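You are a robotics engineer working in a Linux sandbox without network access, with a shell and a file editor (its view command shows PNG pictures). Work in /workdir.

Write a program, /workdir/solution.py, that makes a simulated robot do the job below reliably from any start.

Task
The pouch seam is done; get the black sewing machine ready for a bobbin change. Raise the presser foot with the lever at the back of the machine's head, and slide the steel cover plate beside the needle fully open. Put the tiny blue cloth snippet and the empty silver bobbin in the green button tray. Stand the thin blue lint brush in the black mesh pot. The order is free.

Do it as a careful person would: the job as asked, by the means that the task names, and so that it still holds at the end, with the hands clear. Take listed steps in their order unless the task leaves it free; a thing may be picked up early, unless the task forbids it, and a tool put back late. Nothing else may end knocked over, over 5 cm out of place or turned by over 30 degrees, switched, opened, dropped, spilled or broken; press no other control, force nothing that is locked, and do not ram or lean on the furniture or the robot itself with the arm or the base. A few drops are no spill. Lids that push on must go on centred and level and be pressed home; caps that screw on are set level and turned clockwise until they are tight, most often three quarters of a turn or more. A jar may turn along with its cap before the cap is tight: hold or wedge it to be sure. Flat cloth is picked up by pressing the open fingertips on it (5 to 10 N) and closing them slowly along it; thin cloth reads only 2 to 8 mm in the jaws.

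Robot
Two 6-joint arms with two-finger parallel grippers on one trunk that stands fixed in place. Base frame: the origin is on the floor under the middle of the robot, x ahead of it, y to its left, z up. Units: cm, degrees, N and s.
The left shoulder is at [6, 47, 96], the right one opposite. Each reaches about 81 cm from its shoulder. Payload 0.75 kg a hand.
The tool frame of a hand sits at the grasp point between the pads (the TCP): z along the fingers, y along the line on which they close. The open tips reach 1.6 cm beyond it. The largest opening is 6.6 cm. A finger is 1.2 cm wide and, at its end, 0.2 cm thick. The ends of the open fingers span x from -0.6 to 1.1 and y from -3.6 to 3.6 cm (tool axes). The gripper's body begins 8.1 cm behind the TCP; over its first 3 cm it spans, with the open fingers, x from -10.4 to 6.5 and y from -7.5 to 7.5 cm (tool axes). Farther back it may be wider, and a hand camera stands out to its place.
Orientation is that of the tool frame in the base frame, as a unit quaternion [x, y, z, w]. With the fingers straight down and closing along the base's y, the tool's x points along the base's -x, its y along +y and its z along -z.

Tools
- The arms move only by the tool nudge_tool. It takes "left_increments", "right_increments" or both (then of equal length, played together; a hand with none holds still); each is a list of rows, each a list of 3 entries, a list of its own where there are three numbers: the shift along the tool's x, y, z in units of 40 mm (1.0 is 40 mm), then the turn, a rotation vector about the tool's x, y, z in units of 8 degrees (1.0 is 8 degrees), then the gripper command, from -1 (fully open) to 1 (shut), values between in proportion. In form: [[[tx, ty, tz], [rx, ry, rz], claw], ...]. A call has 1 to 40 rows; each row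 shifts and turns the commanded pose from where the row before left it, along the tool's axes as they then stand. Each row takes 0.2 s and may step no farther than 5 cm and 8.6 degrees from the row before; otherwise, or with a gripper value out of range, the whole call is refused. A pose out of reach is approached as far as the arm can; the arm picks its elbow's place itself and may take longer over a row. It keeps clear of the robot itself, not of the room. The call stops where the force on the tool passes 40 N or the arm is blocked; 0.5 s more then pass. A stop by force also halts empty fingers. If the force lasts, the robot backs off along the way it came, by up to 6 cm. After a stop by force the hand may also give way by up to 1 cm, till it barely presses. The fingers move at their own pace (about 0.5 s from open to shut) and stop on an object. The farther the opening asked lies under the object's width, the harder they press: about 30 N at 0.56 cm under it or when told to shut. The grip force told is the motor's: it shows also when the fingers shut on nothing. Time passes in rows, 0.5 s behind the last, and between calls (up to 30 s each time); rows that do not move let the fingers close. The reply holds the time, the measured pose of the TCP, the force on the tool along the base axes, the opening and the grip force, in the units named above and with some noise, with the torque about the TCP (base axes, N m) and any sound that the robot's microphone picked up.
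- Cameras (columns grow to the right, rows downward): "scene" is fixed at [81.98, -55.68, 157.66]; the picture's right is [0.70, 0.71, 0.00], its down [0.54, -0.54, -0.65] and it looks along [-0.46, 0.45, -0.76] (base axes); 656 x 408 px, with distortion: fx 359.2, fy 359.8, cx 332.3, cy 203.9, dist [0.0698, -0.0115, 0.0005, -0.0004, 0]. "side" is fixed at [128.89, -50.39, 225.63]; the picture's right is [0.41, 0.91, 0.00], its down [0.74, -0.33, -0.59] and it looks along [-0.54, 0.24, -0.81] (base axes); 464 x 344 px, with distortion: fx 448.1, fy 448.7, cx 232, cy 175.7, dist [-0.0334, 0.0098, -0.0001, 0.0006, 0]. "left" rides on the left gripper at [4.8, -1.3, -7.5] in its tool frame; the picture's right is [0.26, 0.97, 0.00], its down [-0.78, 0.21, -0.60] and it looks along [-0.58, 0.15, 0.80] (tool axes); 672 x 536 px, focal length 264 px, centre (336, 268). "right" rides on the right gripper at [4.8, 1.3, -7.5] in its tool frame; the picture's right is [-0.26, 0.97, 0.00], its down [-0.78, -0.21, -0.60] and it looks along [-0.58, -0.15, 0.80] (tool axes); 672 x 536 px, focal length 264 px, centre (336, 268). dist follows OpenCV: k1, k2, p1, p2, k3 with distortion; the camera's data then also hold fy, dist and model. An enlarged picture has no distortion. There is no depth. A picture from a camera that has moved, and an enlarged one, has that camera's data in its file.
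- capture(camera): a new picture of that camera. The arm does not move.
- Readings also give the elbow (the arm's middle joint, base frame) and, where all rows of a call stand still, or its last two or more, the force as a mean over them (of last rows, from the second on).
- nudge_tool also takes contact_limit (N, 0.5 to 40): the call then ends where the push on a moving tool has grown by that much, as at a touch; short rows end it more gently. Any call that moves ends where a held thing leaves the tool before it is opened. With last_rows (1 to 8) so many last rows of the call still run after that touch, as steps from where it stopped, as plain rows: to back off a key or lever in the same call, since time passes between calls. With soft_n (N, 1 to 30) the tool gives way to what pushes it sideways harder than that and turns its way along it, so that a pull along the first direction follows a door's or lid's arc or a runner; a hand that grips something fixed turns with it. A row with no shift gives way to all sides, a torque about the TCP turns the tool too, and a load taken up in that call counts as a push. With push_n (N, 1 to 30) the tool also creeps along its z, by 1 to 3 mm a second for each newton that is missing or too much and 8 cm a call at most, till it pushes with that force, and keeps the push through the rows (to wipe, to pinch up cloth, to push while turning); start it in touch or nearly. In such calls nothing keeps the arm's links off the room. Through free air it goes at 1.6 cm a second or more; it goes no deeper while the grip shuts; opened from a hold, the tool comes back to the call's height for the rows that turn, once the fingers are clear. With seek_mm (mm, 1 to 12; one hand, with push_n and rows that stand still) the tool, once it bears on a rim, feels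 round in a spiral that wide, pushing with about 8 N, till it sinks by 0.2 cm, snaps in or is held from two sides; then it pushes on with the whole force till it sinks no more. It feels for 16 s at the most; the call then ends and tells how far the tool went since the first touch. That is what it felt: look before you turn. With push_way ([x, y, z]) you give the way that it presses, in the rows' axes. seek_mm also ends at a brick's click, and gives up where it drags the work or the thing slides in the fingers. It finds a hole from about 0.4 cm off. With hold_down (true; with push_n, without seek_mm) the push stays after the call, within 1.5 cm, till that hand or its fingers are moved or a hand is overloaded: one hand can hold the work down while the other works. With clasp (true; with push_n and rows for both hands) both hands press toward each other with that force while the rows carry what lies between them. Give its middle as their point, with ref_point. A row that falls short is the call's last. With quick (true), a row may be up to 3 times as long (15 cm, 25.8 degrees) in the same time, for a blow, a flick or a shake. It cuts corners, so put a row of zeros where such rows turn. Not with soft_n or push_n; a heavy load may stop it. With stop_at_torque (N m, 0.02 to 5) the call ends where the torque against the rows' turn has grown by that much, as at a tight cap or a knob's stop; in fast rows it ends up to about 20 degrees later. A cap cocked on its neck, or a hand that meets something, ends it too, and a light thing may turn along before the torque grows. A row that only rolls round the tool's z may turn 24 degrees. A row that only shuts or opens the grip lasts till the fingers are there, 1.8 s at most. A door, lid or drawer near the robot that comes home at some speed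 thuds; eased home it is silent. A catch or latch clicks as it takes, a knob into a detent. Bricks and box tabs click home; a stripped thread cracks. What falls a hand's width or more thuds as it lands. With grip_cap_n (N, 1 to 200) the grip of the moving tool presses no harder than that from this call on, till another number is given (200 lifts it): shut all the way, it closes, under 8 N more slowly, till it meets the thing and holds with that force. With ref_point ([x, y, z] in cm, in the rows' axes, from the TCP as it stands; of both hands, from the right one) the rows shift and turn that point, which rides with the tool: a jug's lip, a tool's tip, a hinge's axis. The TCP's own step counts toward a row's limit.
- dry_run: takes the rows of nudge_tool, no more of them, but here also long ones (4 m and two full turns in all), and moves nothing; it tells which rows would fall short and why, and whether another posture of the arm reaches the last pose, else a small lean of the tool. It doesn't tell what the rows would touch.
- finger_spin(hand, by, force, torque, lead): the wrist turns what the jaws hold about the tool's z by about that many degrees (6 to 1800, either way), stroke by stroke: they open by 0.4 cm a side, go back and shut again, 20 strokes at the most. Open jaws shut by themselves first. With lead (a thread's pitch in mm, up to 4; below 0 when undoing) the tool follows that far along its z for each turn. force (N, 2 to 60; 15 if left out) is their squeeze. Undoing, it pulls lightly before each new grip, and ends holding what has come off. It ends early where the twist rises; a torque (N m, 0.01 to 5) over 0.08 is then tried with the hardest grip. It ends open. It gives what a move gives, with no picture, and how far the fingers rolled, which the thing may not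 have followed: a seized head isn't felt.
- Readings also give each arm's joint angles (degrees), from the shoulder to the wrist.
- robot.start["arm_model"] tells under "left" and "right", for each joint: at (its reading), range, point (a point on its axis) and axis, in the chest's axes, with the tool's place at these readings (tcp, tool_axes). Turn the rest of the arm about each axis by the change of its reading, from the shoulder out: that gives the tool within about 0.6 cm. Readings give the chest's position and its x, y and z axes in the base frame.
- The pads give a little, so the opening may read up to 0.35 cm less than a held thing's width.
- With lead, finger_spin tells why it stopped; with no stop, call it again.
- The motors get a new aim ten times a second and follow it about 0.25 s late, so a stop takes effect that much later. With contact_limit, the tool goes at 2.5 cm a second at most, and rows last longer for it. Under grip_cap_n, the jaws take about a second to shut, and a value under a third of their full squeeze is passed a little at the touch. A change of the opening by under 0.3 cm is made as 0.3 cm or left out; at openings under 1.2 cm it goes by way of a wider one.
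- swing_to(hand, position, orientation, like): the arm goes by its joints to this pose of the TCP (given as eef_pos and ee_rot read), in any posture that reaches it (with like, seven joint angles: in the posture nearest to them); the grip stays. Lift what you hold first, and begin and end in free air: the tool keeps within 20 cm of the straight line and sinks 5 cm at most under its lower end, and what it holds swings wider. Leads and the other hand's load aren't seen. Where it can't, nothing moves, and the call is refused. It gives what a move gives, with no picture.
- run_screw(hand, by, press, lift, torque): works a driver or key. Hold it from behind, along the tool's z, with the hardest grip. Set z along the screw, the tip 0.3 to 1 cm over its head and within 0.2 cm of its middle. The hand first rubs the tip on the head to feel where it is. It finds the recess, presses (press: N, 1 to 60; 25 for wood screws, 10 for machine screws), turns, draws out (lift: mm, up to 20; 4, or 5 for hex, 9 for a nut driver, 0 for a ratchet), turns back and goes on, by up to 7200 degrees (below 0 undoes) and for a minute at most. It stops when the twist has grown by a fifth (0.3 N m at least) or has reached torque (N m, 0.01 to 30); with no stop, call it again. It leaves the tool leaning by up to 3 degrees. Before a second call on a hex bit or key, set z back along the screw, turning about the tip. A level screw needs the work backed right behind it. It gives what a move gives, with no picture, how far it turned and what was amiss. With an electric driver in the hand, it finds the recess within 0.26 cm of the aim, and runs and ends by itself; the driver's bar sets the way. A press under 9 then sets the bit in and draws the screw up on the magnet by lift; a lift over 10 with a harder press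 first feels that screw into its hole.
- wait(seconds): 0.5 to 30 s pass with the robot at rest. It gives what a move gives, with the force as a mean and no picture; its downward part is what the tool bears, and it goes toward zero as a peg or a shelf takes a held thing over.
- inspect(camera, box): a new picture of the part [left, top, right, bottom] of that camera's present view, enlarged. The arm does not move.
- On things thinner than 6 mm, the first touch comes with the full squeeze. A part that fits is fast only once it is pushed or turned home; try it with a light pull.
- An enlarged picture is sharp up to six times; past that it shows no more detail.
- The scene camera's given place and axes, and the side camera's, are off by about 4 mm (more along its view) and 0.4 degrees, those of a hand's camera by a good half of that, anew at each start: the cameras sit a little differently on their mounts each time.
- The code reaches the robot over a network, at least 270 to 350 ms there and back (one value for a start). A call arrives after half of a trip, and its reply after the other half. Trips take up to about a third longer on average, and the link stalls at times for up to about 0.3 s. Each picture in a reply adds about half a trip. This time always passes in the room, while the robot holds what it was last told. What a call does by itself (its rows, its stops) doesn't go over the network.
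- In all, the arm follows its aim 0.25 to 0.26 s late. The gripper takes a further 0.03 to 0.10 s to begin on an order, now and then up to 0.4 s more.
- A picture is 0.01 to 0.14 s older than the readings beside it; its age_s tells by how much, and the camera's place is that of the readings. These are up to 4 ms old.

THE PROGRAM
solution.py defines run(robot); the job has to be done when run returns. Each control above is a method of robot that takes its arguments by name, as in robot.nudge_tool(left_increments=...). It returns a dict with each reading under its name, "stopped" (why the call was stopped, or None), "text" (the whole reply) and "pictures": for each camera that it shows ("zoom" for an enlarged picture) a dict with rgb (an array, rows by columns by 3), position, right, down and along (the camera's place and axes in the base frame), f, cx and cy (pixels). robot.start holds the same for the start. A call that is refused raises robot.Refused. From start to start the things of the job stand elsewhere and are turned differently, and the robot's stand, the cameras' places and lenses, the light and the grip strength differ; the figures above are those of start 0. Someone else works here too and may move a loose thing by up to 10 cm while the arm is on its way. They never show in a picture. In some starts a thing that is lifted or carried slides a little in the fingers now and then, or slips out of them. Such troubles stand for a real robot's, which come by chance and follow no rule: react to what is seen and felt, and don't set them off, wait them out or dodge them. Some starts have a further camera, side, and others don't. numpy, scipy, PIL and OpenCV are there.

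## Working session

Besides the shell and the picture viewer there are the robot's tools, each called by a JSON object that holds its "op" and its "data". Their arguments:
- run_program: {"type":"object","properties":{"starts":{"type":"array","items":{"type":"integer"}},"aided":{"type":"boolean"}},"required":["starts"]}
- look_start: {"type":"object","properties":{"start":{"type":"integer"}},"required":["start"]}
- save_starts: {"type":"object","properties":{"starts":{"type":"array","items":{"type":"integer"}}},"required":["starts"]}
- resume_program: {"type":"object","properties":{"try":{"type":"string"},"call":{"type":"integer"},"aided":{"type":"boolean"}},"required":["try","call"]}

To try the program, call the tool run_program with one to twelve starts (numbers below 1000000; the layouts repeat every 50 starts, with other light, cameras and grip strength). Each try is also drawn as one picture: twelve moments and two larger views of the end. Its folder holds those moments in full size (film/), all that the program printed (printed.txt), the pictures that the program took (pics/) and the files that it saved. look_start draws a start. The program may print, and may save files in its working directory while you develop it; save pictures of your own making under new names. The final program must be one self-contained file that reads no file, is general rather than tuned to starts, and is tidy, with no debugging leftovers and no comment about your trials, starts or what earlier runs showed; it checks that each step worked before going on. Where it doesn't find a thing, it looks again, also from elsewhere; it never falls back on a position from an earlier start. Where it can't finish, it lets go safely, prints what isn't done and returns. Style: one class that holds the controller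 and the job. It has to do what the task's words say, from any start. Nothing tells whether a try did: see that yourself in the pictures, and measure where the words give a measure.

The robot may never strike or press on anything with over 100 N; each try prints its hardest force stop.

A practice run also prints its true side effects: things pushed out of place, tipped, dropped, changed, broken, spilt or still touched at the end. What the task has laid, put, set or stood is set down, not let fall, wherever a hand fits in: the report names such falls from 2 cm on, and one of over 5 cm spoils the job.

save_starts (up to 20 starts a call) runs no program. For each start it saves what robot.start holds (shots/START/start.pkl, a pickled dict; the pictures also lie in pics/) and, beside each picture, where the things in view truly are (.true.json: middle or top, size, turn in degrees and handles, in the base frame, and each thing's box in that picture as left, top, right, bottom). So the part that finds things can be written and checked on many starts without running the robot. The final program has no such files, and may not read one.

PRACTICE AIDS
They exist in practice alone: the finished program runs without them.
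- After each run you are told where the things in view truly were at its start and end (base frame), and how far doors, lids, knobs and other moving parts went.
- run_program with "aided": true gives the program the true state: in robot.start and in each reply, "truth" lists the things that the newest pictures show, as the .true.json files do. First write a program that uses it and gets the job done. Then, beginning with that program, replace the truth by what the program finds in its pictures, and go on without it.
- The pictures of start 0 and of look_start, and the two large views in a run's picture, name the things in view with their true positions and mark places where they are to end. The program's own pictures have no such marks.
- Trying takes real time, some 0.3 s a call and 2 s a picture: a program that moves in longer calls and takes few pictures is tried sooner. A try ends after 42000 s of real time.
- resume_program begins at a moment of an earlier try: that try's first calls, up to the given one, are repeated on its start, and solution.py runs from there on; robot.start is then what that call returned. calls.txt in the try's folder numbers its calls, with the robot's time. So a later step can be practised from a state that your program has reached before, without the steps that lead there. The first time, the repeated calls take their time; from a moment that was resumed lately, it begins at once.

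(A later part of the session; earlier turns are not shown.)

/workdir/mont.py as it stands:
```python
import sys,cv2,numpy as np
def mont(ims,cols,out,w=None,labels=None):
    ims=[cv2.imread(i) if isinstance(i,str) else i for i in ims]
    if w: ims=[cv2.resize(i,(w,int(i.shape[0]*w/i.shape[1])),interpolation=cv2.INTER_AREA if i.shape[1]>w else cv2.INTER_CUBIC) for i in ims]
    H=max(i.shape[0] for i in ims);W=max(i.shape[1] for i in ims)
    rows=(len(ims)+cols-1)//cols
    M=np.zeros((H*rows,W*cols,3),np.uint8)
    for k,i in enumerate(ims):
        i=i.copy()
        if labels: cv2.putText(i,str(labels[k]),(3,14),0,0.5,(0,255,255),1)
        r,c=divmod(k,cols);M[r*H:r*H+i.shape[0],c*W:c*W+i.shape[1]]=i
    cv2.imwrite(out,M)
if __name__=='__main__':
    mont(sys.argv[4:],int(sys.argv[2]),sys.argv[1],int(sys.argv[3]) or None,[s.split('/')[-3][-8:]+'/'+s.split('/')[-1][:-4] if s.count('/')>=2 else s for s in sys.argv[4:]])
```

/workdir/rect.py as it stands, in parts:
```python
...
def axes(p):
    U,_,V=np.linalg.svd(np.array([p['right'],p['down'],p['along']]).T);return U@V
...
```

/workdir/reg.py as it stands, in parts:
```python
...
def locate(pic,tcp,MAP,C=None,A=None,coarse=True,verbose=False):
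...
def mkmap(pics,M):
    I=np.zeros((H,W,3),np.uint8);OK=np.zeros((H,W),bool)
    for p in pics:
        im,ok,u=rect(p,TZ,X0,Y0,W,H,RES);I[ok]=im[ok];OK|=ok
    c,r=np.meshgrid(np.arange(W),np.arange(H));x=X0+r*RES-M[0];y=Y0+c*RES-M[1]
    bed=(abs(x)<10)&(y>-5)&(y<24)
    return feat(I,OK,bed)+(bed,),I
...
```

{"op": "run_program", "data": {"starts": [3,8,14,7], "aided": true}}

```text
start 3: the program ran to its end; ended at 68 s after 49 calls; force stops 1, the hardest at 40 N; side effects: none; picture: runs/004_start3/film.png
truly, at the start (base frame, cm): presser foot lever middle [34.9, 25.3, 83.9], turned to -0.0 degrees (shut 0.0, open 80.0); slide plate middle [40.0, 20.6, 75.9], slid to 0.0 (shut 0.0, open 5.2); cloth snippet middle [37.2, 2.2, 76.0], its own corners [[37.8, 1.3, 75.8], [37.5, 3.4, 75.8], [36.7, 3.5, 76.0], [36.8, 1.0, 76.2]], 100% lying open; button tray middle [44.3, 0.8, 77.1], turned 179.0 degrees; empty bobbin middle [58.3, -16.8, 76.4], turned -66.0 degrees; lint brush middle [39.8, -12.2, 76.2], turned 167.0 degrees; pen pot middle [43.0, -23.3, 80.7], turned -52.0 degrees; foot pressure screw middle [38.2, 25.4, 95.6], turned to 0.0 degrees (shut -180.0, open 180.0); thread take-up lever middle [40.0, 23.7, 92.0], slid to -0.0 (shut -3.5, open 1.2); thread tension dial middle [38.1, 22.8, 86.1], turned to 0.0 degrees (shut -120.0, open 120.0); needle bar middle [39.6, 25.1, 86.5], slid to 0.77 (shut -0.3, open 2.9); button middle [41.2, -1.7, 76.4], turned 110.0 degrees; pink bobbin middle [28.2, -20.0, 76.4], turned 90.0 degrees; presser foot middle [38.4, 25.0, 81.6], slid to -0.0 (shut 0.0, open 1.0); button middle [42.7, 1.3, 76.4], turned -1.0 degrees; button middle [42.2, 3.8, 76.4], turned -112.0 degrees
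truly, at the end (base frame, cm): presser foot lever middle [34.9, 25.3, 83.9], turned to -0.0 degrees (shut 0.0, open 80.0); slide plate middle [40.0, 20.6, 75.9], slid to 0.0 (shut 0.0, open 5.2); cloth snippet middle [37.2, 2.2, 76.0], its own corners [[37.8, 1.3, 75.8], [37.5, 3.4, 75.8], [36.7, 3.5, 76.0], [36.8, 1.0, 76.2]], 100% lying open; button tray middle [44.3, 0.8, 77.1], turned 179.0 degrees; empty bobbin middle [58.3, -16.8, 76.4], turned -66.0 degrees; lint brush middle [39.8, -12.2, 76.2], turned 167.0 degrees; pen pot middle [50.0, -23.4, 80.7], turned -53.0 degrees; foot pressure screw middle [38.2, 25.4, 95.6], turned to 0.0 degrees (shut -180.0, open 180.0); thread tension dial middle [38.1, 22.8, 86.1], turned to 0.0 degrees (shut -120.0, open 120.0); needle bar middle [39.6, 25.1, 86.5], slid to 0.77 (shut -0.3, open 2.9); presser foot middle [38.4, 25.0, 81.6], slid to -0.0 (shut 0.0, open 1.0); navy thread spool middle [40.0, 46.8, 96.8], turned 90.0 degrees; bobbin winder lever middle [36.8, 51.2, 95.4], turned to 0.0 degrees (shut 0.0, open 50.0); winder spindle middle [41.2, 50.8, 95.0], turned to 0.0 degrees (shut 0.0, open 360.0); button middle [42.2, 3.8, 76.4], turned -112.0 degrees; button middle [45.1, 3.6, 76.4], turned -149.0 degrees
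truly, parts that move: presser foot lever turns from 0 (shut) to 80 (open) degrees: -0 at the start, -0 to -0 on the way, -0 at the end; slide plate slides from 0 (shut) to 52 (open) mm: 0 at the start, 0 to 0 on the way, 0 at the end; foot pressure screw turns from -180 (shut) to 180 (open) degrees: 0 at the start, 0 to 0 on the way, 0 at the end; thread take-up lever slides from -35 (shut) to 12 (open) mm: -0 at the start, -0 to -0 on the way, -0 at the end; thread tension dial turns from -120 (shut) to 120 (open) degrees: 0 at the start, 0 to 0 on the way, 0 at the end; needle bar slides from -3 (shut) to 29 (open) mm: 7.7 at the start, 7.7 to 7.7 on the way, 7.7 at the end; presser foot slides from 0 (shut) to 10 (open) mm: -0 at the start, -0 to -0 on the way, -0 at the end; bobbin winder lever turns from 0 (shut) to 50 (open) degrees: 0 at the start, 0 to 0 on the way, 0 at the end
STOP stopped in row 4 (right hand): the force on the tool passed its limit at 40 N (the readings are from after the stop); the commanded pose is now the measured one
[-2, -8, 88] {'d': np.float64(58.4), 'wrist': array([ 38.  ,   1.13, 104.38]), 'az': 56, 'pitch': 55, 'roll': 23, 'wr': -42}

start 8: the program ran to its end; ended at 74 s after 49 calls; force stops 0; side effects: none; picture: runs/004_start8/film.png
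truly, at the start (base frame, cm): presser foot lever middle [39.9, 15.3, 83.9], turned to -0.0 degrees (shut 0.0, open 80.0); slide plate middle [45.0, 10.6, 75.9], slid to 0.0 (shut 0.0, open 5.2); cloth snippet middle [42.3, -7.8, 76.0], its own corners [[42.8, -8.7, 75.8], [42.5, -6.6, 75.8], [41.7, -6.5, 76.0], [41.8, -9.0, 76.2]], 100% lying open; button tray middle [59.7, -8.9, 77.1], turned -7.0 degrees; empty bobbin middle [56.1, -19.2, 76.4], turned 4.0 degrees; lint brush middle [58.9, -24.3, 76.2], turned -10.0 degrees; pen pot middle [54.5, -34.1, 80.7], turned 131.0 degrees; foot pressure screw middle [43.2, 15.4, 95.6], turned to 0.0 degrees (shut -180.0, open 180.0); thread take-up lever middle [45.0, 13.7, 92.0], slid to -0.0 (shut -3.5, open 1.2); thread tension dial middle [43.1, 12.8, 86.1], turned to 0.0 degrees (shut -120.0, open 120.0); needle bar middle [44.6, 15.1, 86.5], slid to 0.77 (shut -0.3, open 2.9); presser foot middle [43.4, 15.0, 81.6], slid to -0.0 (shut 0.0, open 1.0); navy thread spool middle [45.0, 36.8, 96.8], turned 90.0 degrees; bobbin winder lever middle [41.8, 41.2, 95.4], turned to 0.0 degrees (shut 0.0, open 50.0); winder spindle middle [46.2, 40.8, 95.0], turned to 0.0 degrees (shut 0.0, open 360.0); button middle [57.2, -5.9, 76.4], turned -150.0 degrees
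truly, at the end (base frame, cm): presser foot lever middle [39.9, 15.3, 83.9], turned to -0.0 degrees (shut 0.0, open 80.0); slide plate middle [45.0, 10.6, 75.9], slid to 0.0 (shut 0.0, open 5.2); cloth snippet middle [42.3, -7.8, 76.0], its own corners [[42.8, -8.7, 75.8], [42.5, -6.6, 75.8], [41.7, -6.5, 76.0], [41.8, -9.0, 76.2]], 100% lying open; button tray middle [59.7, -8.9, 77.1], turned -7.0 degrees; empty bobbin middle [56.1, -19.2, 76.4], turned 4.0 degrees; lint brush middle [58.9, -24.3, 76.2], turned -10.0 degrees; pen pot middle [60.5, -34.9, 80.7], turned 130.0 degrees; foot pressure screw middle [43.2, 15.4, 95.6], turned to 0.0 degrees (shut -180.0, open 180.0); thread tension dial middle [43.1, 12.8, 86.1], turned to 0.0 degrees (shut -120.0, open 120.0); needle bar middle [44.6, 15.1, 86.5], slid to 0.77 (shut -0.3, open 2.9); presser foot middle [43.4, 15.0, 81.6], slid to -0.0 (shut 0.0, open 1.0); navy thread spool middle [45.0, 36.8, 96.8], turned 90.0 degrees; bobbin winder lever middle [41.8, 41.2, 95.4], turned to 0.0 degrees (shut 0.0, open 50.0); winder spindle middle [46.2, 40.8, 95.0], turned to 0.0 degrees (shut 0.0, open 360.0); pink bobbin middle [39.0, -36.6, 76.4], turned 90.0 degrees; button middle [57.2, -5.9, 76.4], turned -150.0 degrees
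truly, parts that move: presser foot lever turns from 0 (shut) to 80 (open) degrees: -0 at the start, -0 to -0 on the way, -0 at the end; slide plate slides from 0 (shut) to 52 (open) mm: 0 at the start, 0 to 0 on the way, 0 at the end; foot pressure screw turns from -180 (shut) to 180 (open) degrees: 0 at the start, 0 to 0 on the way, 0 at the end; thread take-up lever slides from -35 (shut) to 12 (open) mm: -0 at the start, -0 to -0 on the way, -0 at the end; thread tension dial turns from -120 (shut) to 120 (open) degrees: 0 at the start, 0 to 0 on the way, 0 at the end; needle bar slides from -3 (shut) to 29 (open) mm: 7.7 at the start, 7.7 to 7.7 on the way, 7.7 at the end; presser foot slides from 0 (shut) to 10 (open) mm: -0 at the start, -0 to -0 on the way, -0 at the end; bobbin winder lever turns from 0 (shut) to 50 (open) degrees: 0 at the start, 0 to 0 on the way, 0 at the end

start 14: the program ran to its end; ended at 75 s after 49 calls; force stops 0; side effects: none; picture: runs/004_start14/film.png
truly, at the start (base frame, cm): presser foot lever middle [34.9, 20.3, 83.9], turned to -0.0 degrees (shut 0.0, open 80.0); slide plate middle [40.0, 15.6, 75.9], slid to 0.0 (shut 0.0, open 5.2); cloth snippet middle [37.2, -2.9, 76.0], its own corners [[37.8, -3.7, 75.8], [37.5, -1.6, 75.8], [36.7, -1.5, 76.0], [36.8, -4.0, 76.2]], 100% lying open; button tray middle [44.8, 1.0, 77.1], turned 68.0 degrees; empty bobbin middle [58.4, -19.8, 76.4], turned 159.0 degrees; lint brush middle [44.6, -16.5, 76.2], turned -20.0 degrees; pen pot middle [50.4, -27.5, 80.7], turned 99.0 degrees; foot pressure screw middle [38.2, 20.4, 95.6], turned to 0.0 degrees (shut -180.0, open 180.0); thread take-up lever middle [40.0, 18.7, 92.0], slid to -0.0 (shut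 -3.5, open 1.2); needle bar middle [39.6, 20.1, 86.5], slid to 0.77 (shut -0.3, open 2.9); thread tension dial middle [38.1, 17.8, 86.1], turned to 0.0 degrees (shut -120.0, open 120.0); navy thread spool middle [40.0, 41.8, 96.8], turned 90.0 degrees; presser foot middle [38.4, 20.0, 81.6], slid to -0.0 (shut 0.0, open 1.0); winder spindle middle [41.2, 45.8, 95.0], turned to 0.0 degrees (shut 0.0, open 360.0); bobbin winder lever middle [36.9, 46.2, 95.4], turned to 0.0 degrees (shut 0.0, open 50.0); stitch length lever middle [45.2, 45.6, 82.9], turned to 22.0 degrees (shut 30.0, open -28.0)
truly, at the end (base frame, cm): presser foot lever middle [34.9, 20.3, 83.9], turned to -0.0 degrees (shut 0.0, open 80.0); slide plate middle [40.0, 15.6, 75.9], slid to 0.0 (shut 0.0, open 5.2); cloth snippet middle [37.2, -2.9, 76.0], its own corners [[37.8, -3.7, 75.8], [37.5, -1.6, 75.8], [36.7, -1.5, 76.0], [36.8, -4.0, 76.2]], 100% lying open; button tray middle [44.8, 1.0, 77.1], turned 68.0 degrees; empty bobbin middle [58.4, -19.8, 76.4], turned 159.0 degrees; lint brush middle [44.6, -16.5, 76.2], turned -20.0 degrees; pen pot middle [50.4, -27.5, 80.7], turned 99.0 degrees; foot pressure screw middle [38.2, 20.4, 95.6], turned to 0.0 degrees (shut -180.0, open 180.0); thread take-up lever middle [40.0, 18.7, 92.0], slid to -0.0 (shut -3.5, open 1.2); thread tension dial middle [38.1, 17.8, 86.1], turned to 0.0 degrees (shut -120.0, open 120.0); needle bar middle [39.6, 20.1, 86.5], slid to 0.77 (shut -0.3, open 2.9); presser foot middle [38.4, 20.0, 81.6], slid to -0.0 (shut 0.0, open 1.0); navy thread spool middle [40.0, 41.8, 96.8], turned 90.0 degrees; bobbin winder lever middle [36.9, 46.2, 95.4], turned to 0.0 degrees (shut 0.0, open 50.0); winder spindle middle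 [41.2, 45.8, 95.0], turned to 0.0 degrees (shut 0.0, open 360.0); button middle [43.6, 4.8, 76.4], turned -1.0 degrees
truly, parts that move: presser foot lever turns from 0 (shut) to 80 (open) degrees: -0 at the start, -0 to -0 on the way, -0 at the end; slide plate slides from 0 (shut) to 52 (open) mm: 0 at the start, 0 to 0 on the way, 0 at the end; foot pressure screw turns from -180 (shut) to 180 (open) degrees: 0 at the start, 0 to 0 on the way, 0 at the end; thread take-up lever slides from -35 (shut) to 12 (open) mm: -0 at the start, -0 to -0 on the way, -0 at the end; needle bar slides from -3 (shut) to 29 (open) mm: 7.7 at the start, 7.7 to 7.7 on the way, 7.7 at the end; thread tension dial turns from -120 (shut) to 120 (open) degrees: 0 at the start, 0 to 0 on the way, 0 at the end; presser foot slides from 0 (shut) to 10 (open) mm: -0 at the start, -0 to -0 on the way, -0 at the end; winder spindle turns from 0 (shut) to 360 (open) degrees: 0 at the start, 0 to 0 on the way, 0 at the end

start 7: the program ran to its end; ended at 75 s after 49 calls; force stops 0; side effects: none; picture: runs/004_start7/film.png
truly, at the start (base frame, cm): presser foot lever middle [34.9, 20.3, 83.9], turned to -0.0 degrees (shut 0.0, open 80.0); slide plate middle [40.0, 15.6, 75.9], slid to 0.0 (shut 0.0, open 5.2); cloth snippet middle [37.2, -2.9, 76.0], its own corners [[37.8, -3.7, 75.8], [37.5, -1.6, 75.8], [36.7, -1.5, 76.0], [36.8, -4.0, 76.2]], 100% lying open; button tray middle [51.2, 2.0, 77.2], turned 100.0 degrees; empty bobbin middle [48.0, -20.8, 76.4], turned 92.0 degrees; lint brush middle [53.2, -12.6, 76.2], turned -44.0 degrees; pen pot middle [51.2, -32.2, 80.7], turned 30.0 degrees; foot pressure screw middle [38.2, 20.4, 95.6],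 turned to 0.0 degrees (shut -180.0, open 180.0); thread take-up lever middle [40.0, 18.7, 92.0], slid to -0.0 (shut -3.5, open 1.2); thread tension dial middle [38.1, 17.8, 86.1], turned to 0.0 degrees (shut -120.0, open 120.0); needle bar middle [39.6, 20.1, 86.5], slid to 0.77 (shut -0.3, open 2.9); table leaf middle [42.9, -15.1, 74.9], turned to -0.0 degrees (shut 0.0, open 119.0); presser foot middle [38.4, 20.0, 81.6], slid to -0.0 (shut 0.0, open 1.0); button middle [49.1, -1.3, 76.4], turned -43.0 degrees; pink bobbin middle [34.0, -29.4, 76.4], turned 90.0 degrees; button middle [49.3, 1.2, 76.5], turned -6.0 degrees
truly, at the end (base frame, cm): presser foot lever middle [34.9, 20.3, 83.9], turned to -0.0 degrees (shut 0.0, open 80.0); slide plate middle [40.0, 15.6, 75.9], slid to 0.0 (shut 0.0, open 5.2); cloth snippet middle [37.2, -2.9, 76.0], its own corners [[37.8, -3.7, 75.8], [37.5, -1.6, 75.8], [36.7, -1.5, 76.0], [36.8, -4.0, 76.2]], 100% lying open; button tray middle [51.2, 2.0, 77.2], turned 100.0 degrees; empty bobbin middle [48.0, -20.8, 76.4], turned 92.0 degrees; lint brush middle [53.2, -12.6, 76.2], turned -44.0 degrees; pen pot middle [51.2, -32.2, 80.7], turned 30.0 degrees; foot pressure screw middle [38.2, 20.4, 95.6], turned to 0.0 degrees (shut -180.0, open 180.0); thread take-up lever middle [40.0, 18.7, 92.0], slid to -0.0 (shut -3.5, open 1.2); thread tension dial middle [38.1, 17.8, 86.1], turned to 0.0 degrees (shut -120.0, open 120.0); needle bar middle [39.6, 20.1, 86.5], slid to 0.77 (shut -0.3, open 2.9); presser foot middle [38.4, 20.0, 81.6], slid to -0.0 (shut 0.0, open 1.0); navy thread spool middle [40.0, 41.8, 96.8], turned 90.0 degrees; bobbin winder lever middle [36.9, 46.2, 95.4], turned to 0.0 degrees (shut 0.0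, open 50.0); winder spindle middle [41.2, 45.8, 95.0], turned to 0.0 degrees (shut 0.0, open 360.0); button middle [48.2, 4.5, 76.5], turned 31.0 degrees
truly, parts that move: presser foot lever turns from 0 (shut) to 80 (open) degrees: -0 at the start, -0 to -0 on the way, -0 at the end; slide plate slides from 0 (shut) to 52 (open) mm: 0 at the start, 0 to 0 on the way, 0 at the end; foot pressure screw turns from -180 (shut) to 180 (open) degrees: 0 at the start, 0 to 0 on the way, 0 at the end; thread take-up lever slides from -35 (shut) to 12 (open) mm: -0 at the start, -0 to -0 on the way, -0 at the end; thread tension dial turns from -120 (shut) to 120 (open) degrees: 0 at the start, 0 to 0 on the way, 0 at the end; needle bar slides from -3 (shut) to 29 (open) mm: 7.7 at the start, 7.7 to 7.7 on the way, 7.7 at the end; table leaf turns from 0 (shut) to 119 (open) degrees: -0 at the start, -0 to -0 on the way, -0 at the end; presser foot slides from 0 (shut) to 10 (open) mm: -0 at the start, -0 to -0 on the way, -0 at the end
```

```bash
cd /workdir; cat > t2.py <<'E'
from reg import *
from mont import mont
ims=[]
for s in (3,8,14,7):
    L=pickle.load(open(f'runs/004_start{s}/log.pkl','rb'))['log']
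    M={3:[40,20.6],8:[45,10.6]}.get(s,[40,15.6])
    MAP,I=mkmap([e['pic'] for e in L if e['tag']=='map'],M)
    ims+=[L[0]['pic']['rgb'][...,::-1],I[:550,:,::-1]]
mont([i.copy() for i in ims],4,'v/a.png',500)
E
python3 t2.py
cat > t3.py <<'E'
from reg import *
import sys
for s in map(int,sys.argv[1:]):
    L=pickle.load(open(f'runs/004_start{s}/log.pkl','rb'))['log']
    M={3:[40,20.6],8:[45,10.6]}.get(s,[40,15.6])
    MAP,I=mkmap([e['pic'] for e in L if e['tag']=='map'],M);out=[]
    for i,e in enumerate(L):
        if e['tag']!='pose':continue
        h=e['cam'];r=locate(e['pic'],np.array(e['read'][h+'_eef_pos']),MAP)
        if r is None:print(i,None);continue
        R=Ro.from_quat(e['read'][h+'_ee_rot']).as_matrix();out.append((i,r))
        print(s,i,h[0],'tool',np.degrees(r['x'][:3])@R,'pos',r['x'][3:],r['n'],r['of'],round(r['med'],2),'sd',np.degrees(r['sd'][:3]).max().round(2),np.round(e['read'][h+'_joint angles']))
    pickle.dump(out,open(f'v/loc{s}.pkl','wb'))
E
export OMP_NUM_THREADS=1 OPENBLAS_NUM_THREADS=1; python3 t3.py 3 8 > v/o1 & python3 t3.py 14 7 > v/o2; wait; cat v/o1 v/o2
```

```text
3 12 r tool [-3.59  0.88  0.45] pos [-0.75 -0.52  0.51] 345 542 0.31 sd 0.04 [53.  1.  0. 89. -1. 91. 34.]
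3 13 r tool [-1.87  3.15  1.14] pos [-0.47 -0.48  0.5 ] 298 474 0.31 sd 0.04 [53. 25.  0. 76.  0. 79. 82.]
3 14 r tool [-1.39 -3.19  1.22] pos [ 0.05 -0.86  0.66] 278 376 0.35 sd 0.09 [ 52.  25.   0.  75.   0.  79. -47.]
3 15 r tool [-1.71 -0.62  2.84] pos [-0.01 -1.32  0.46] 140 236 0.35 sd 0.1 [47. 33.  0. 74. -8. 45. 16.]
3 16 r tool [0.69 3.87 0.69] pos [-0.41 -0.87 -0.45] 79 171 0.23 sd 0.23 [ 46.  38.   0.  67. -33.  86. 111.]
3 17 r tool [ 2.11 -2.92  2.22] pos [ 0.68 -1.76  1.13] 146 346 0.4 sd 0.09 [ 21.  24.   0.  91.  39.  57. -88.]
3 18 r tool [-2.7  -4.46 -1.13] pos [ 0.62 -0.2   2.22] 235 310 0.3 sd 0.11 [ 54.  62.   0.  16.   9. 112.  -6.]
3 19 r tool [-3.72 -0.42  0.32] pos [-0.11 -0.95  0.59] 242 328 0.27 sd 0.08 [58. 61.  0. 25.  0. 97. 13.]
3 20 r tool [-3.28 -1.01  1.04] pos [ 0.07 -0.96  0.76] 162 221 0.28 sd 0.13 [58. 56.  0. 34.  1. 85.  4.]
3 21 r tool [-0.55 -2.43  1.95] pos [ 0.62 -0.99  1.09] 47 87 0.3 sd 0.34 [ 59.  71.   0.  18.  14.  65. -26.]
3 22 r tool [-1.26 -2.09  2.  ] pos [ 0.54 -1.14  0.83] 67 108 0.35 sd 0.28 [ 59.  71.   0.  16.  12.  70. -23.]
3 23 l tool [ 4.71 -3.13 -2.38] pos [-0.17 -1.05 -0.31] 324 497 0.29 sd 0.04 [45.  2.  0. 85. -0. 94.  6.]
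3 24 l tool [ 5.    1.18 -3.63] pos [-0.44 -1.02 -0.21] 353 498 0.28 sd 0.05 [56. -2.  0. 98. -4. 76. 56.]
3 25 l tool [ 2.22  2.89 -5.36] pos [-0.63 -0.43 -1.06] 129 160 0.29 sd 0.1 [ 68.  -8.   0. 134. -45.  49.  98.]
26 None
3 27 l tool [ 1.86  3.12 -5.55] pos [-0.56 -0.09 -1.02] 45 77 0.25 sd 0.3 [ 63.  -4.   0. 141. -61.  42. 109.]
3 28 l tool [ 4.8 -2.8 -3. ] pos [-0.25 -1.12 -0.29] 318 497 0.31 sd 0.05 [50. -5.  0. 98.  0. 85. 10.]
8 12 r tool [ 7.01 -2.26 -5.58] pos [ 1.55 -0.29 -0.2 ] 460 672 0.34 sd 0.04 [36. -6.  0. 96.  0. 90. 16.]
8 13 r tool [ 2.69 -6.24 -7.25] pos [ 1.54 -0.09 -0.14] 319 434 0.25 sd 0.05 [39. 18.  0. 86. -0. 76. 68.]
8 14 r tool [ 3.9   5.82 -7.46] pos [ 0.78 -0.13 -0.23] 532 822 0.29 sd 0.03 [ 39.  18.   0.  86.  -0.  75. -60.]
8 15 r tool [  3.97  -0.28 -10.57] pos [ 0.26  1.09 -0.19] 235 373 0.33 sd 0.06 [34. 27.  0. 84.  2. 40. -2.]
8 16 r tool [-2.86 -5.53 -6.52] pos [1.95 0.5  1.45] 56 87 0.23 sd 0.54 [ 34.  33.   0.  76. -36.  76. 104.]
8 17 r tool [-1.24  6.37 -7.95] pos [-0.48  0.14 -1.28] 271 489 0.27 sd 0.06 [  8.  28.   0.  84.  38.  67. -96.]
8 18 r tool [ 7.62  2.06 -4.23] pos [ 0.66  0.1  -0.62] 527 675 0.32 sd 0.05 [ 45.  45.   0.  49.   6. 100. -15.]
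8 19 r tool [ 7.33 -0.45 -6.69] pos [ 0.83  0.26 -0.36] 460 580 0.33 sd 0.03 [48. 43.  0. 59.  0. 81.  3.]
8 20 r tool [ 2.08  4.62 -9.83] pos [-0.66  0.42 -1.17] 190 319 0.43 sd 0.07 [ 46.  40.   0.  68.  31.  49. -60.]
8 21 r tool [  2.86   4.65 -10.  ] pos [-0.87  0.54 -1.37] 55 73 0.5 sd 0.27 [ 49.  57.   0.  51.  30.  48. -56.]
8 22 r tool [ 6.57  1.5  -4.02] pos [ 0.34  0.12 -0.64] 371 635 0.26 sd 0.06 [ 53.  56.   0.  16.   4. 100. -14.]
8 23 l tool [ 0.56 -2.32 -6.63] pos [ 0.23 -1.15  0.36] 494 927 0.34 sd 0.04 [ 50.  27.   0.  48.  -1. 105.  10.]
8 24 l tool [ 2.02 -1.33 -6.57] pos [ 0.13 -1.48  0.59] 452 838 0.27 sd 0.05 [57. 20.  0. 70. -5. 83. 57.]
8 25 l tool [ 2.45 -0.07 -6.62] pos [-0.52 -1.8   0.17] 271 480 0.36 sd 0.05 [ 67.  11.   0. 110. -42.  52.  93.]
8 26 l tool [ 2.12  1.68 -6.77] pos [-0.89 -1.55 -0.23] 92 140 0.43 sd 0.16 [ 67.  19.   0. 122. -79.  46. 129.]
8 27 l tool [ 2.34  0.07 -6.73] pos [-0.74 -1.81 -0.04] 170 269 0.47 sd 0.09 [ 63.  14.   0. 118. -55.  45. 102.]
8 28 l tool [ 0.54 -2.29 -6.57] pos [ 0.16 -1.28  0.46] 392 888 0.29 sd 0.05 [53. 17.  0. 68.  0. 92. 14.]
14 12 r tool [ 1.93 -2.92  4.7 ] pos [-0.53 -0.06  0.22] 527 738 0.27 sd 0.04 [47. -6.  0. 98. -0. 89. 28.]
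14 13 r tool [-1.07 -3.22  3.89] pos [-0.78  0.53  0.15] 356 481 0.28 sd 0.04 [48. 18.  0. 87. -0. 76. 78.]
14 14 r tool [3.16 1.32 3.78] pos [-0.37  0.11  0.26] 539 696 0.35 sd 0.03 [ 49.  18.   0.  87.  -0.  74. -51.]
14 15 r tool [ 0.91 -2.06  2.32] pos [-1.21  0.64  0.23] 395 463 0.32 sd 0.04 [43. 26.  0. 86. -6. 40. 11.]
14 16 r tool [-3.38 -2.18  4.54] pos [-0.41  1.09  0.35] 103 158 0.18 sd 0.22 [ 42.  31.   0.  80. -35.  79. 112.]
14 17 r tool [0.59 3.11 3.  ] pos [-0.88 -0.16 -0.73] 229 399 0.27 sd 0.08 [ 15.  21.   0.  95.  40.  60. -94.]
14 18 r tool [ 3.59 -1.06  5.29] pos [-0.89  0.14 -0.04] 585 681 0.3 sd 0.03 [ 52.  46.   0.  46.   8. 100.  -7.]
14 19 r tool [ 2.72 -2.15  4.27] pos [-0.96  0.3   0.18] 475 571 0.26 sd 0.03 [55. 45.  0. 55.  0. 83. 10.]
14 20 r tool [1.9  0.77 2.55] pos [-1.45  0.39 -0.12] 225 261 0.48 sd 0.06 [ 54.  42.   0.  64.  27.  47. -50.]
14 21 r tool [3.17 0.83 2.6 ] pos [-1.67  0.71 -0.41] 64 77 0.54 sd 0.23 [ 56.  60.   0.  45.  25.  48. -46.]
14 22 r tool [ 2.98 -1.02  5.14] pos [-1.08  0.31  0.25] 366 481 0.26 sd 0.05 [ 59.  59.   0.  13.   5.  95. -11.]
14 23 l tool [-0.08  3.36  2.47] pos [-0.46  0.97  0.64] 549 744 0.3 sd 0.05 [50.  9.  0. 74. -0. 96. 11.]
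14 24 l tool [-2.54  2.34  2.38] pos [-0.39  0.93  0.44] 475 624 0.28 sd 0.03 [60.  6.  0. 89. -5. 78. 60.]
14 25 l tool [-3.37 -0.18  2.11] pos [-0.07  1.1   0.4 ] 278 373 0.45 sd 0.05 [ 72.   0.   0. 124. -44.  52. 100.]
14 26 l tool [-2.9  -2.13  1.88] pos [0.5  0.59 0.74] 63 92 0.36 sd 0.33 [ 72.  12.   0. 136. -81.  47. 140.]
14 27 l tool [-2.96 -1.3   2.  ] pos [-0.12  1.19  0.37] 143 181 0.64 sd 0.12 [ 68.   4.   0. 132. -59.  46. 110.]
14 28 l tool [-0.24  3.36  2.5 ] pos [-0.41  0.98  0.56] 452 670 0.31 sd 0.05 [54.  3.  0. 88.  1. 87. 15.]
7 12 r tool [-2.51  1.73  1.46] pos [ 0.49  0.03 -0.21] 396 518 0.26 sd 0.07 [48. -6.  0. 97. -1. 90. 29.]
7 13 r tool [-0.39  2.68  2.14] pos [ 0.18 -0.21 -0.24] 308 377 0.2 sd 0.07 [49. 18.  0. 87. -0. 75. 78.]
7 14 r tool [-2.46 -1.96  1.96] pos [ 0.45  0.53 -0.05] 396 498 0.34 sd 0.06 [ 49.  18.   0.  87.   0.  75. -51.]
7 15 r tool [-1.29  0.07  3.31] pos [ 0.67 -0.04 -0.21] 135 179 0.4 sd 0.19 [43. 26.  0. 86. -6. 39. 11.]
7 16 r tool [1.85 1.98 1.99] pos [ 0.07 -0.51 -0.62] 69 103 0.23 sd 0.42 [ 42.  31.   0.  79. -35.  80. 111.]
7 17 r tool [-0.16 -2.7   2.62] pos [0.93 0.68 0.43] 181 269 0.3 sd 0.08 [ 15.  21.   0.  96.  40.  59. -94.]
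7 18 r tool [-2.8   0.    0.82] pos [ 0.31  0.29 -0.04] 352 438 0.39 sd 0.05 [ 52.  46.   0.  47.   8. 100.  -8.]
7 19 r tool [-2.67  0.83  1.68] pos [ 0.39  0.18 -0.11] 269 322 0.37 sd 0.06 [55. 45.  0. 54.  0. 83. 10.]
7 20 r tool [-1.45 -1.48  2.93] pos [0.52 0.58 0.35] 97 144 0.53 sd 0.13 [ 54.  41.   0.  65.  27.  46. -51.]
7 21 r tool [-0.68 -0.23  2.77] pos [0.42 0.76 0.21] 46 61 0.44 sd 0.42 [ 56.  60.   0.  45.  26.  47. -47.]
7 22 r tool [-2.77  0.17  1.13] pos [0.44 0.45 0.18] 164 236 0.48 sd 0.13 [ 59.  59.   0.  13.   5.  95. -11.]
7 23 l tool [-0.54 -0.55 -1.67] pos [0.03 0.09 0.02] 294 410 0.4 sd 0.09 [50. 10.  0. 74. -0. 97. 11.]
7 24 l tool [-0.08 -0.6  -1.54] pos [0.04 0.2  0.03] 370 443 0.33 sd 0.08 [60.  6.  0. 89. -5. 78. 60.]
7 25 l tool [ 0.08  0.12 -1.35] pos [-0.14  0.33  0.14] 199 290 0.46 sd 0.07 [ 72.   0.   0. 124. -44.  52. 100.]
7 26 l tool [-0.1   0.21 -1.13] pos [-0.26  0.31 -0.04] 54 108 0.23 sd 0.1 [ 72.  13.   0. 136. -81.  47. 140.]
7 27 l tool [ 0.18  0.11 -1.17] pos [-0.24  0.33  0.08] 94 169 0.4 sd 0.08 [ 68.   4.   0. 132. -58.  46. 109.]
7 28 l tool [-0.33 -0.5  -1.65] pos [0.13 0.11 0.04] 285 438 0.39 sd 0.1 [54.  3.  0. 89.  0. 87. 15.]
```

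View /workdir/v/a.png

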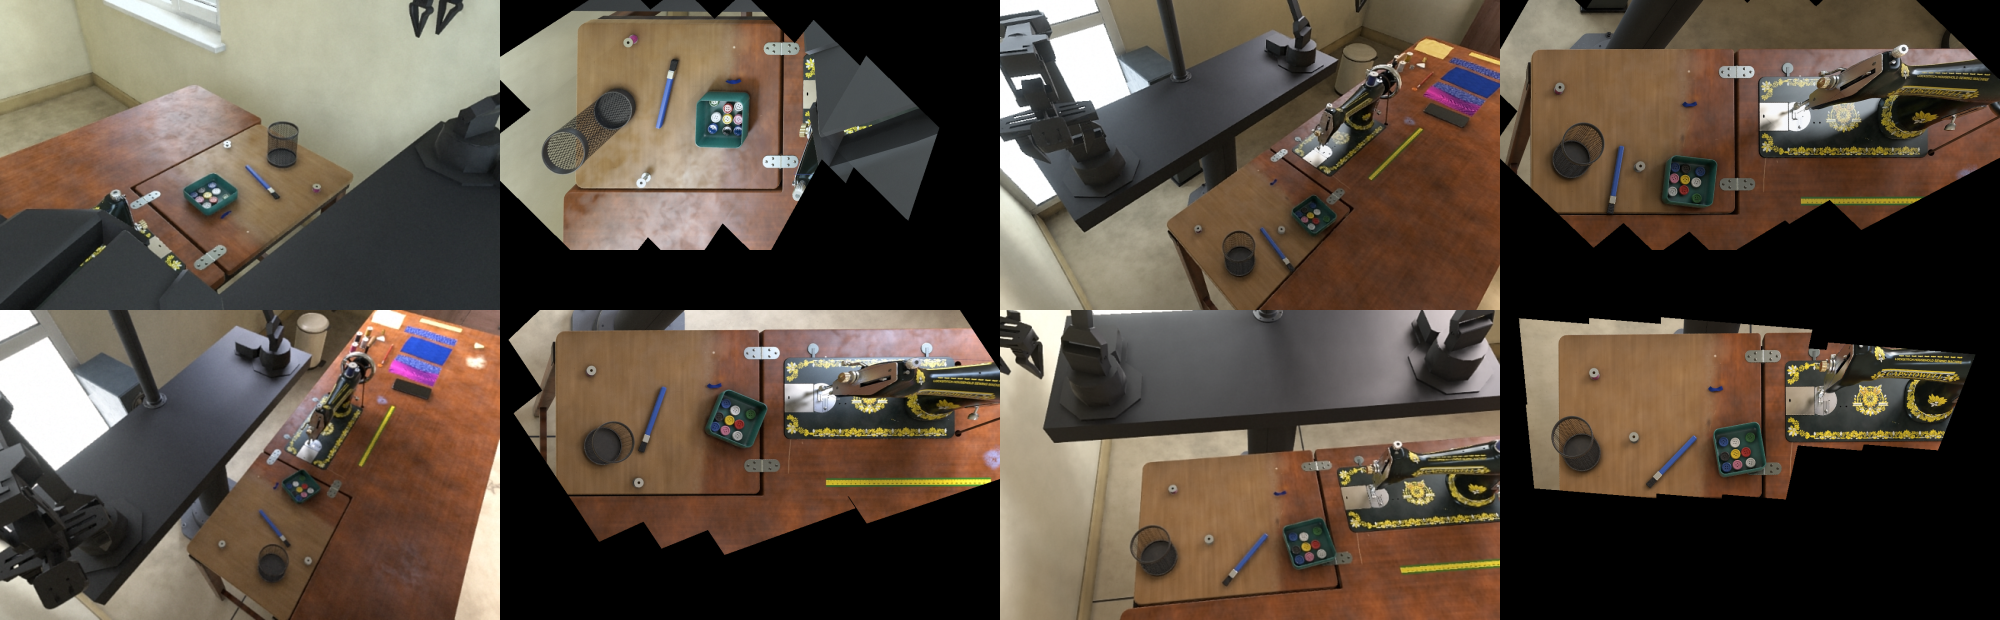

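```bash
cd /workdir; cat > t4.py <<'E'
from reg import *
def fk(model,q):
    R=np.eye(3);t=np.zeros(3);ax=[];pt=[]
    for a,p,q0,qi in zip(model['axis'],model['point'],model['at'],q):
        a=np.array(a);p=np.array(p)+[0,0,96]
        ax.append(R@a);pt.append(R@p+t)
        Ri=Ro.from_rotvec(a*np.radians(qi-q0)).as_matrix();t=t+R@(p-Ri@p);R=R@Ri
    return R@(np.array(model['tcp'])+[0,0,96])+t,R@np.array(model['tool_axes']).T,np.array(ax),np.array(pt)
for s in (3,8,14,7):
  D=pickle.load(open(f'runs/004_start{s}/log.pkl','rb'));L=D['log'];out=pickle.load(open(f'v/loc{s}.pkl','rb'))
  for h in('right','left'):
    m=D['start']['arm_model'][h];O=[(L[i],r) for i,r in out if L[i]['cam']==h]
    def pred(x,e):
        q=np.array(e['read'][h+'_joint angles']);p,R,ax,pt=fk(m,q)
        dq=np.insert(x[:6],2,0.)
        for j,k in((1,6),(3,7),(5,8)):
            dq[j]+=x[k]*np.cross(pt[6]-pt[j],[0,0,-1])@ax[j]/50
        p2,R2,_,_=fk(m,q+dq);dR=R2@R.T
        C=p2+dR@(e['pic']['position']-p)+R2@x[9:12];A=R2@Ro.from_rotvec(np.radians(x[12:15])).as_matrix()@R.T@axes(e['pic'])
        G=Ro.from_rotvec(np.radians(x[15:18])).as_matrix();c0=np.array([45,-10,76])
        return c0+G@(C-c0)+x[18:21],G@A,p
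    sg=np.array([2,2,2,4,4,4,1,1,1]+[.25]*3+[.3]*3+[.4]*3+[.7]*3)
    def res(x,show=False):
        o=[]
        for e,r in O:
            C,A,p=pred(x,e);Ct,At=r['pose'];dR=At@A.T
            er=np.degrees(Ro.from_matrix(dR).as_rotvec());ep=Ct+dR@(p-C)-p
            if show:print('    ',er,ep,np.degrees(r['sd'][:3]).max().round(2))
            o+=[er/(.1+2*np.degrees(r['sd'][:3])),ep/(.05+2*r['sd'][3:])]
        return np.r_[np.concatenate(o),x/sg]
    f=least_squares(res,np.zeros(21),loss='soft_l1');x=f.x
    print(s,h,'dq',x[:6],'sag',x[6:9],'mount',x[9:12],x[12:15],'map',x[15:18],x[18:21])
    if h=='right' and s in(3,8):res(x,True)
E
python3 t4.py
```

```text
3 right dq [-1.66 -0.12  0.24  3.46 -1.47 -1.13] sag [-0.16  0.44  0.2 ] mount [ 0.32 -0.07 -0.15] [0.01 0.03 0.01] map [ 0.03 -0.03 -0.03] [-0.47 -0.68  0.43]
     [-0.    0.03  0.11] [-0.05  0.01  0.03] 0.04
     [ 0.03 -0.03  0.11] [-0.03 -0.01 -0.1 ] 0.04
     [-0.17  0.08  0.05] [0.05 0.01 0.09] 0.09
     [-0.04 -0.12 -0.1 ] [ 0.02  0.1  -0.03] 0.1
     [ 0.25 -0.15 -0.05] [ 0.13 -0.08 -0.16] 0.23
     [0.07 0.07 0.08] [ 0.03 -0.23  0.22] 0.09
     [ 1.98 -1.68 -0.01] [0.51 0.73 1.46] 0.11
     [-0.09  0.11 -0.12] [-0.1  -0.08 -0.08] 0.08
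     [-0.13  0.07 -0.11] [-0.    0.    0.06] 0.13
     [-0.25 -0.6  -0.48] [-0.03  0.16  0.15] 0.34
     [-0.48 -0.1  -0.46] [-0.03 -0.03 -0.09] 0.28
3 left dq [-0.82 -0.34  0.09  4.14 -2.76  1.66] sag [-0.2   0.07  0.04] mount [0.05 0.08 0.2 ] [ 0.15 -0.19 -0.02] map [-0.21 -0.16  0.04] [-0.03  0.01 -0.25]
8 right dq [ 2.07  0.4  -0.69 -6.82 -0.29 -3.25] sag [ 0.16  0.28 -0.11] mount [-0.26  0.37  0.18] [ 0.33  0.08 -0.05] map [-0.15 -0.2   0.16] [ 0.42 -0.08 -0.01]
     [ 0.05 -0.03  0.03] [ 0.04  0.04 -0.11] 0.04
     [-0.01  0.21  0.02] [0.01 0.01 0.03] 0.05
     [-0.05  0.07  0.09] [0.02 0.01 0.  ] 0.03
     [ 0.02 -0.19 -0.07] [-0.07  0.03 -0.  ] 0.06
     [ 0.92  0.49 -0.09] [ 0.1  -0.16  0.2 ] 0.54
     [ 0.05 -0.02 -0.05] [-0.03  0.04  0.05] 0.06
     [-0.05 -0.07 -0.01] [0.02 0.01 0.01] 0.05
     [0.02 0.03 0.06] [ 0.04 -0.05  0.02] 0.03
     [-0.15 -0.23 -0.07] [-0.03 -0.01 -0.  ] 0.07
     [-0.34 -0.72 -0.29] [-0.07  0.09 -0.16] 0.27
     [ 0.25  0.17 -0.29] [-0.04 -0.27 -0.08] 0.06
8 left dq [ 0.28  0.75 -0.64 -0.27 -2.02  6.73] sag [-0.26 -0.32  0.1 ] mount [ 0.26 -0.07 -0.45] [ 0.04 -0.05 -0.02] map [-0.1   0.12  0.11] [-0.08 -0.47 -0.07]
14 right dq [ 1.45 -0.04 -0.62 -3.6  -1.29  6.12] sag [ 0.    0.26 -0.18] mount [ 0.29 -0.07  0.01] [-0.    0.13  0.03] map [ 0.05  0.41 -0.07] [-1.17 -0.07 -0.17]
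14 left dq [-0.11  0.41 -0.34  0.41  3.45 -2.48] sag [-0.07 -0.24  0.04] mount [ 0.2   0.01 -0.59] [-0.02 -0.    0.01] map [-0.09  0.12 -0.08] [ 0.23  0.04 -0.03]
7 right dq [-0.34 -0.21 -0.17  2.5   0.64  1.12] sag [ 0.11  0.09 -0.13] mount [-0.31 -0.25  0.24] [-0.03  0.01  0.02] map [0.28 0.19 0.07] [ 0.53  0.04 -0.09]
7 left dq [-0.15 -0.17  0.45 -0.14 -0.71  1.48] sag [ 0.06 -0.03 -0.02] mount [-0.09  0.06 -0.04] [-0.16 -0.08 -0.01] map [ 0.17 -0.11  0.01] [-0.16  0.19  0.06]
```

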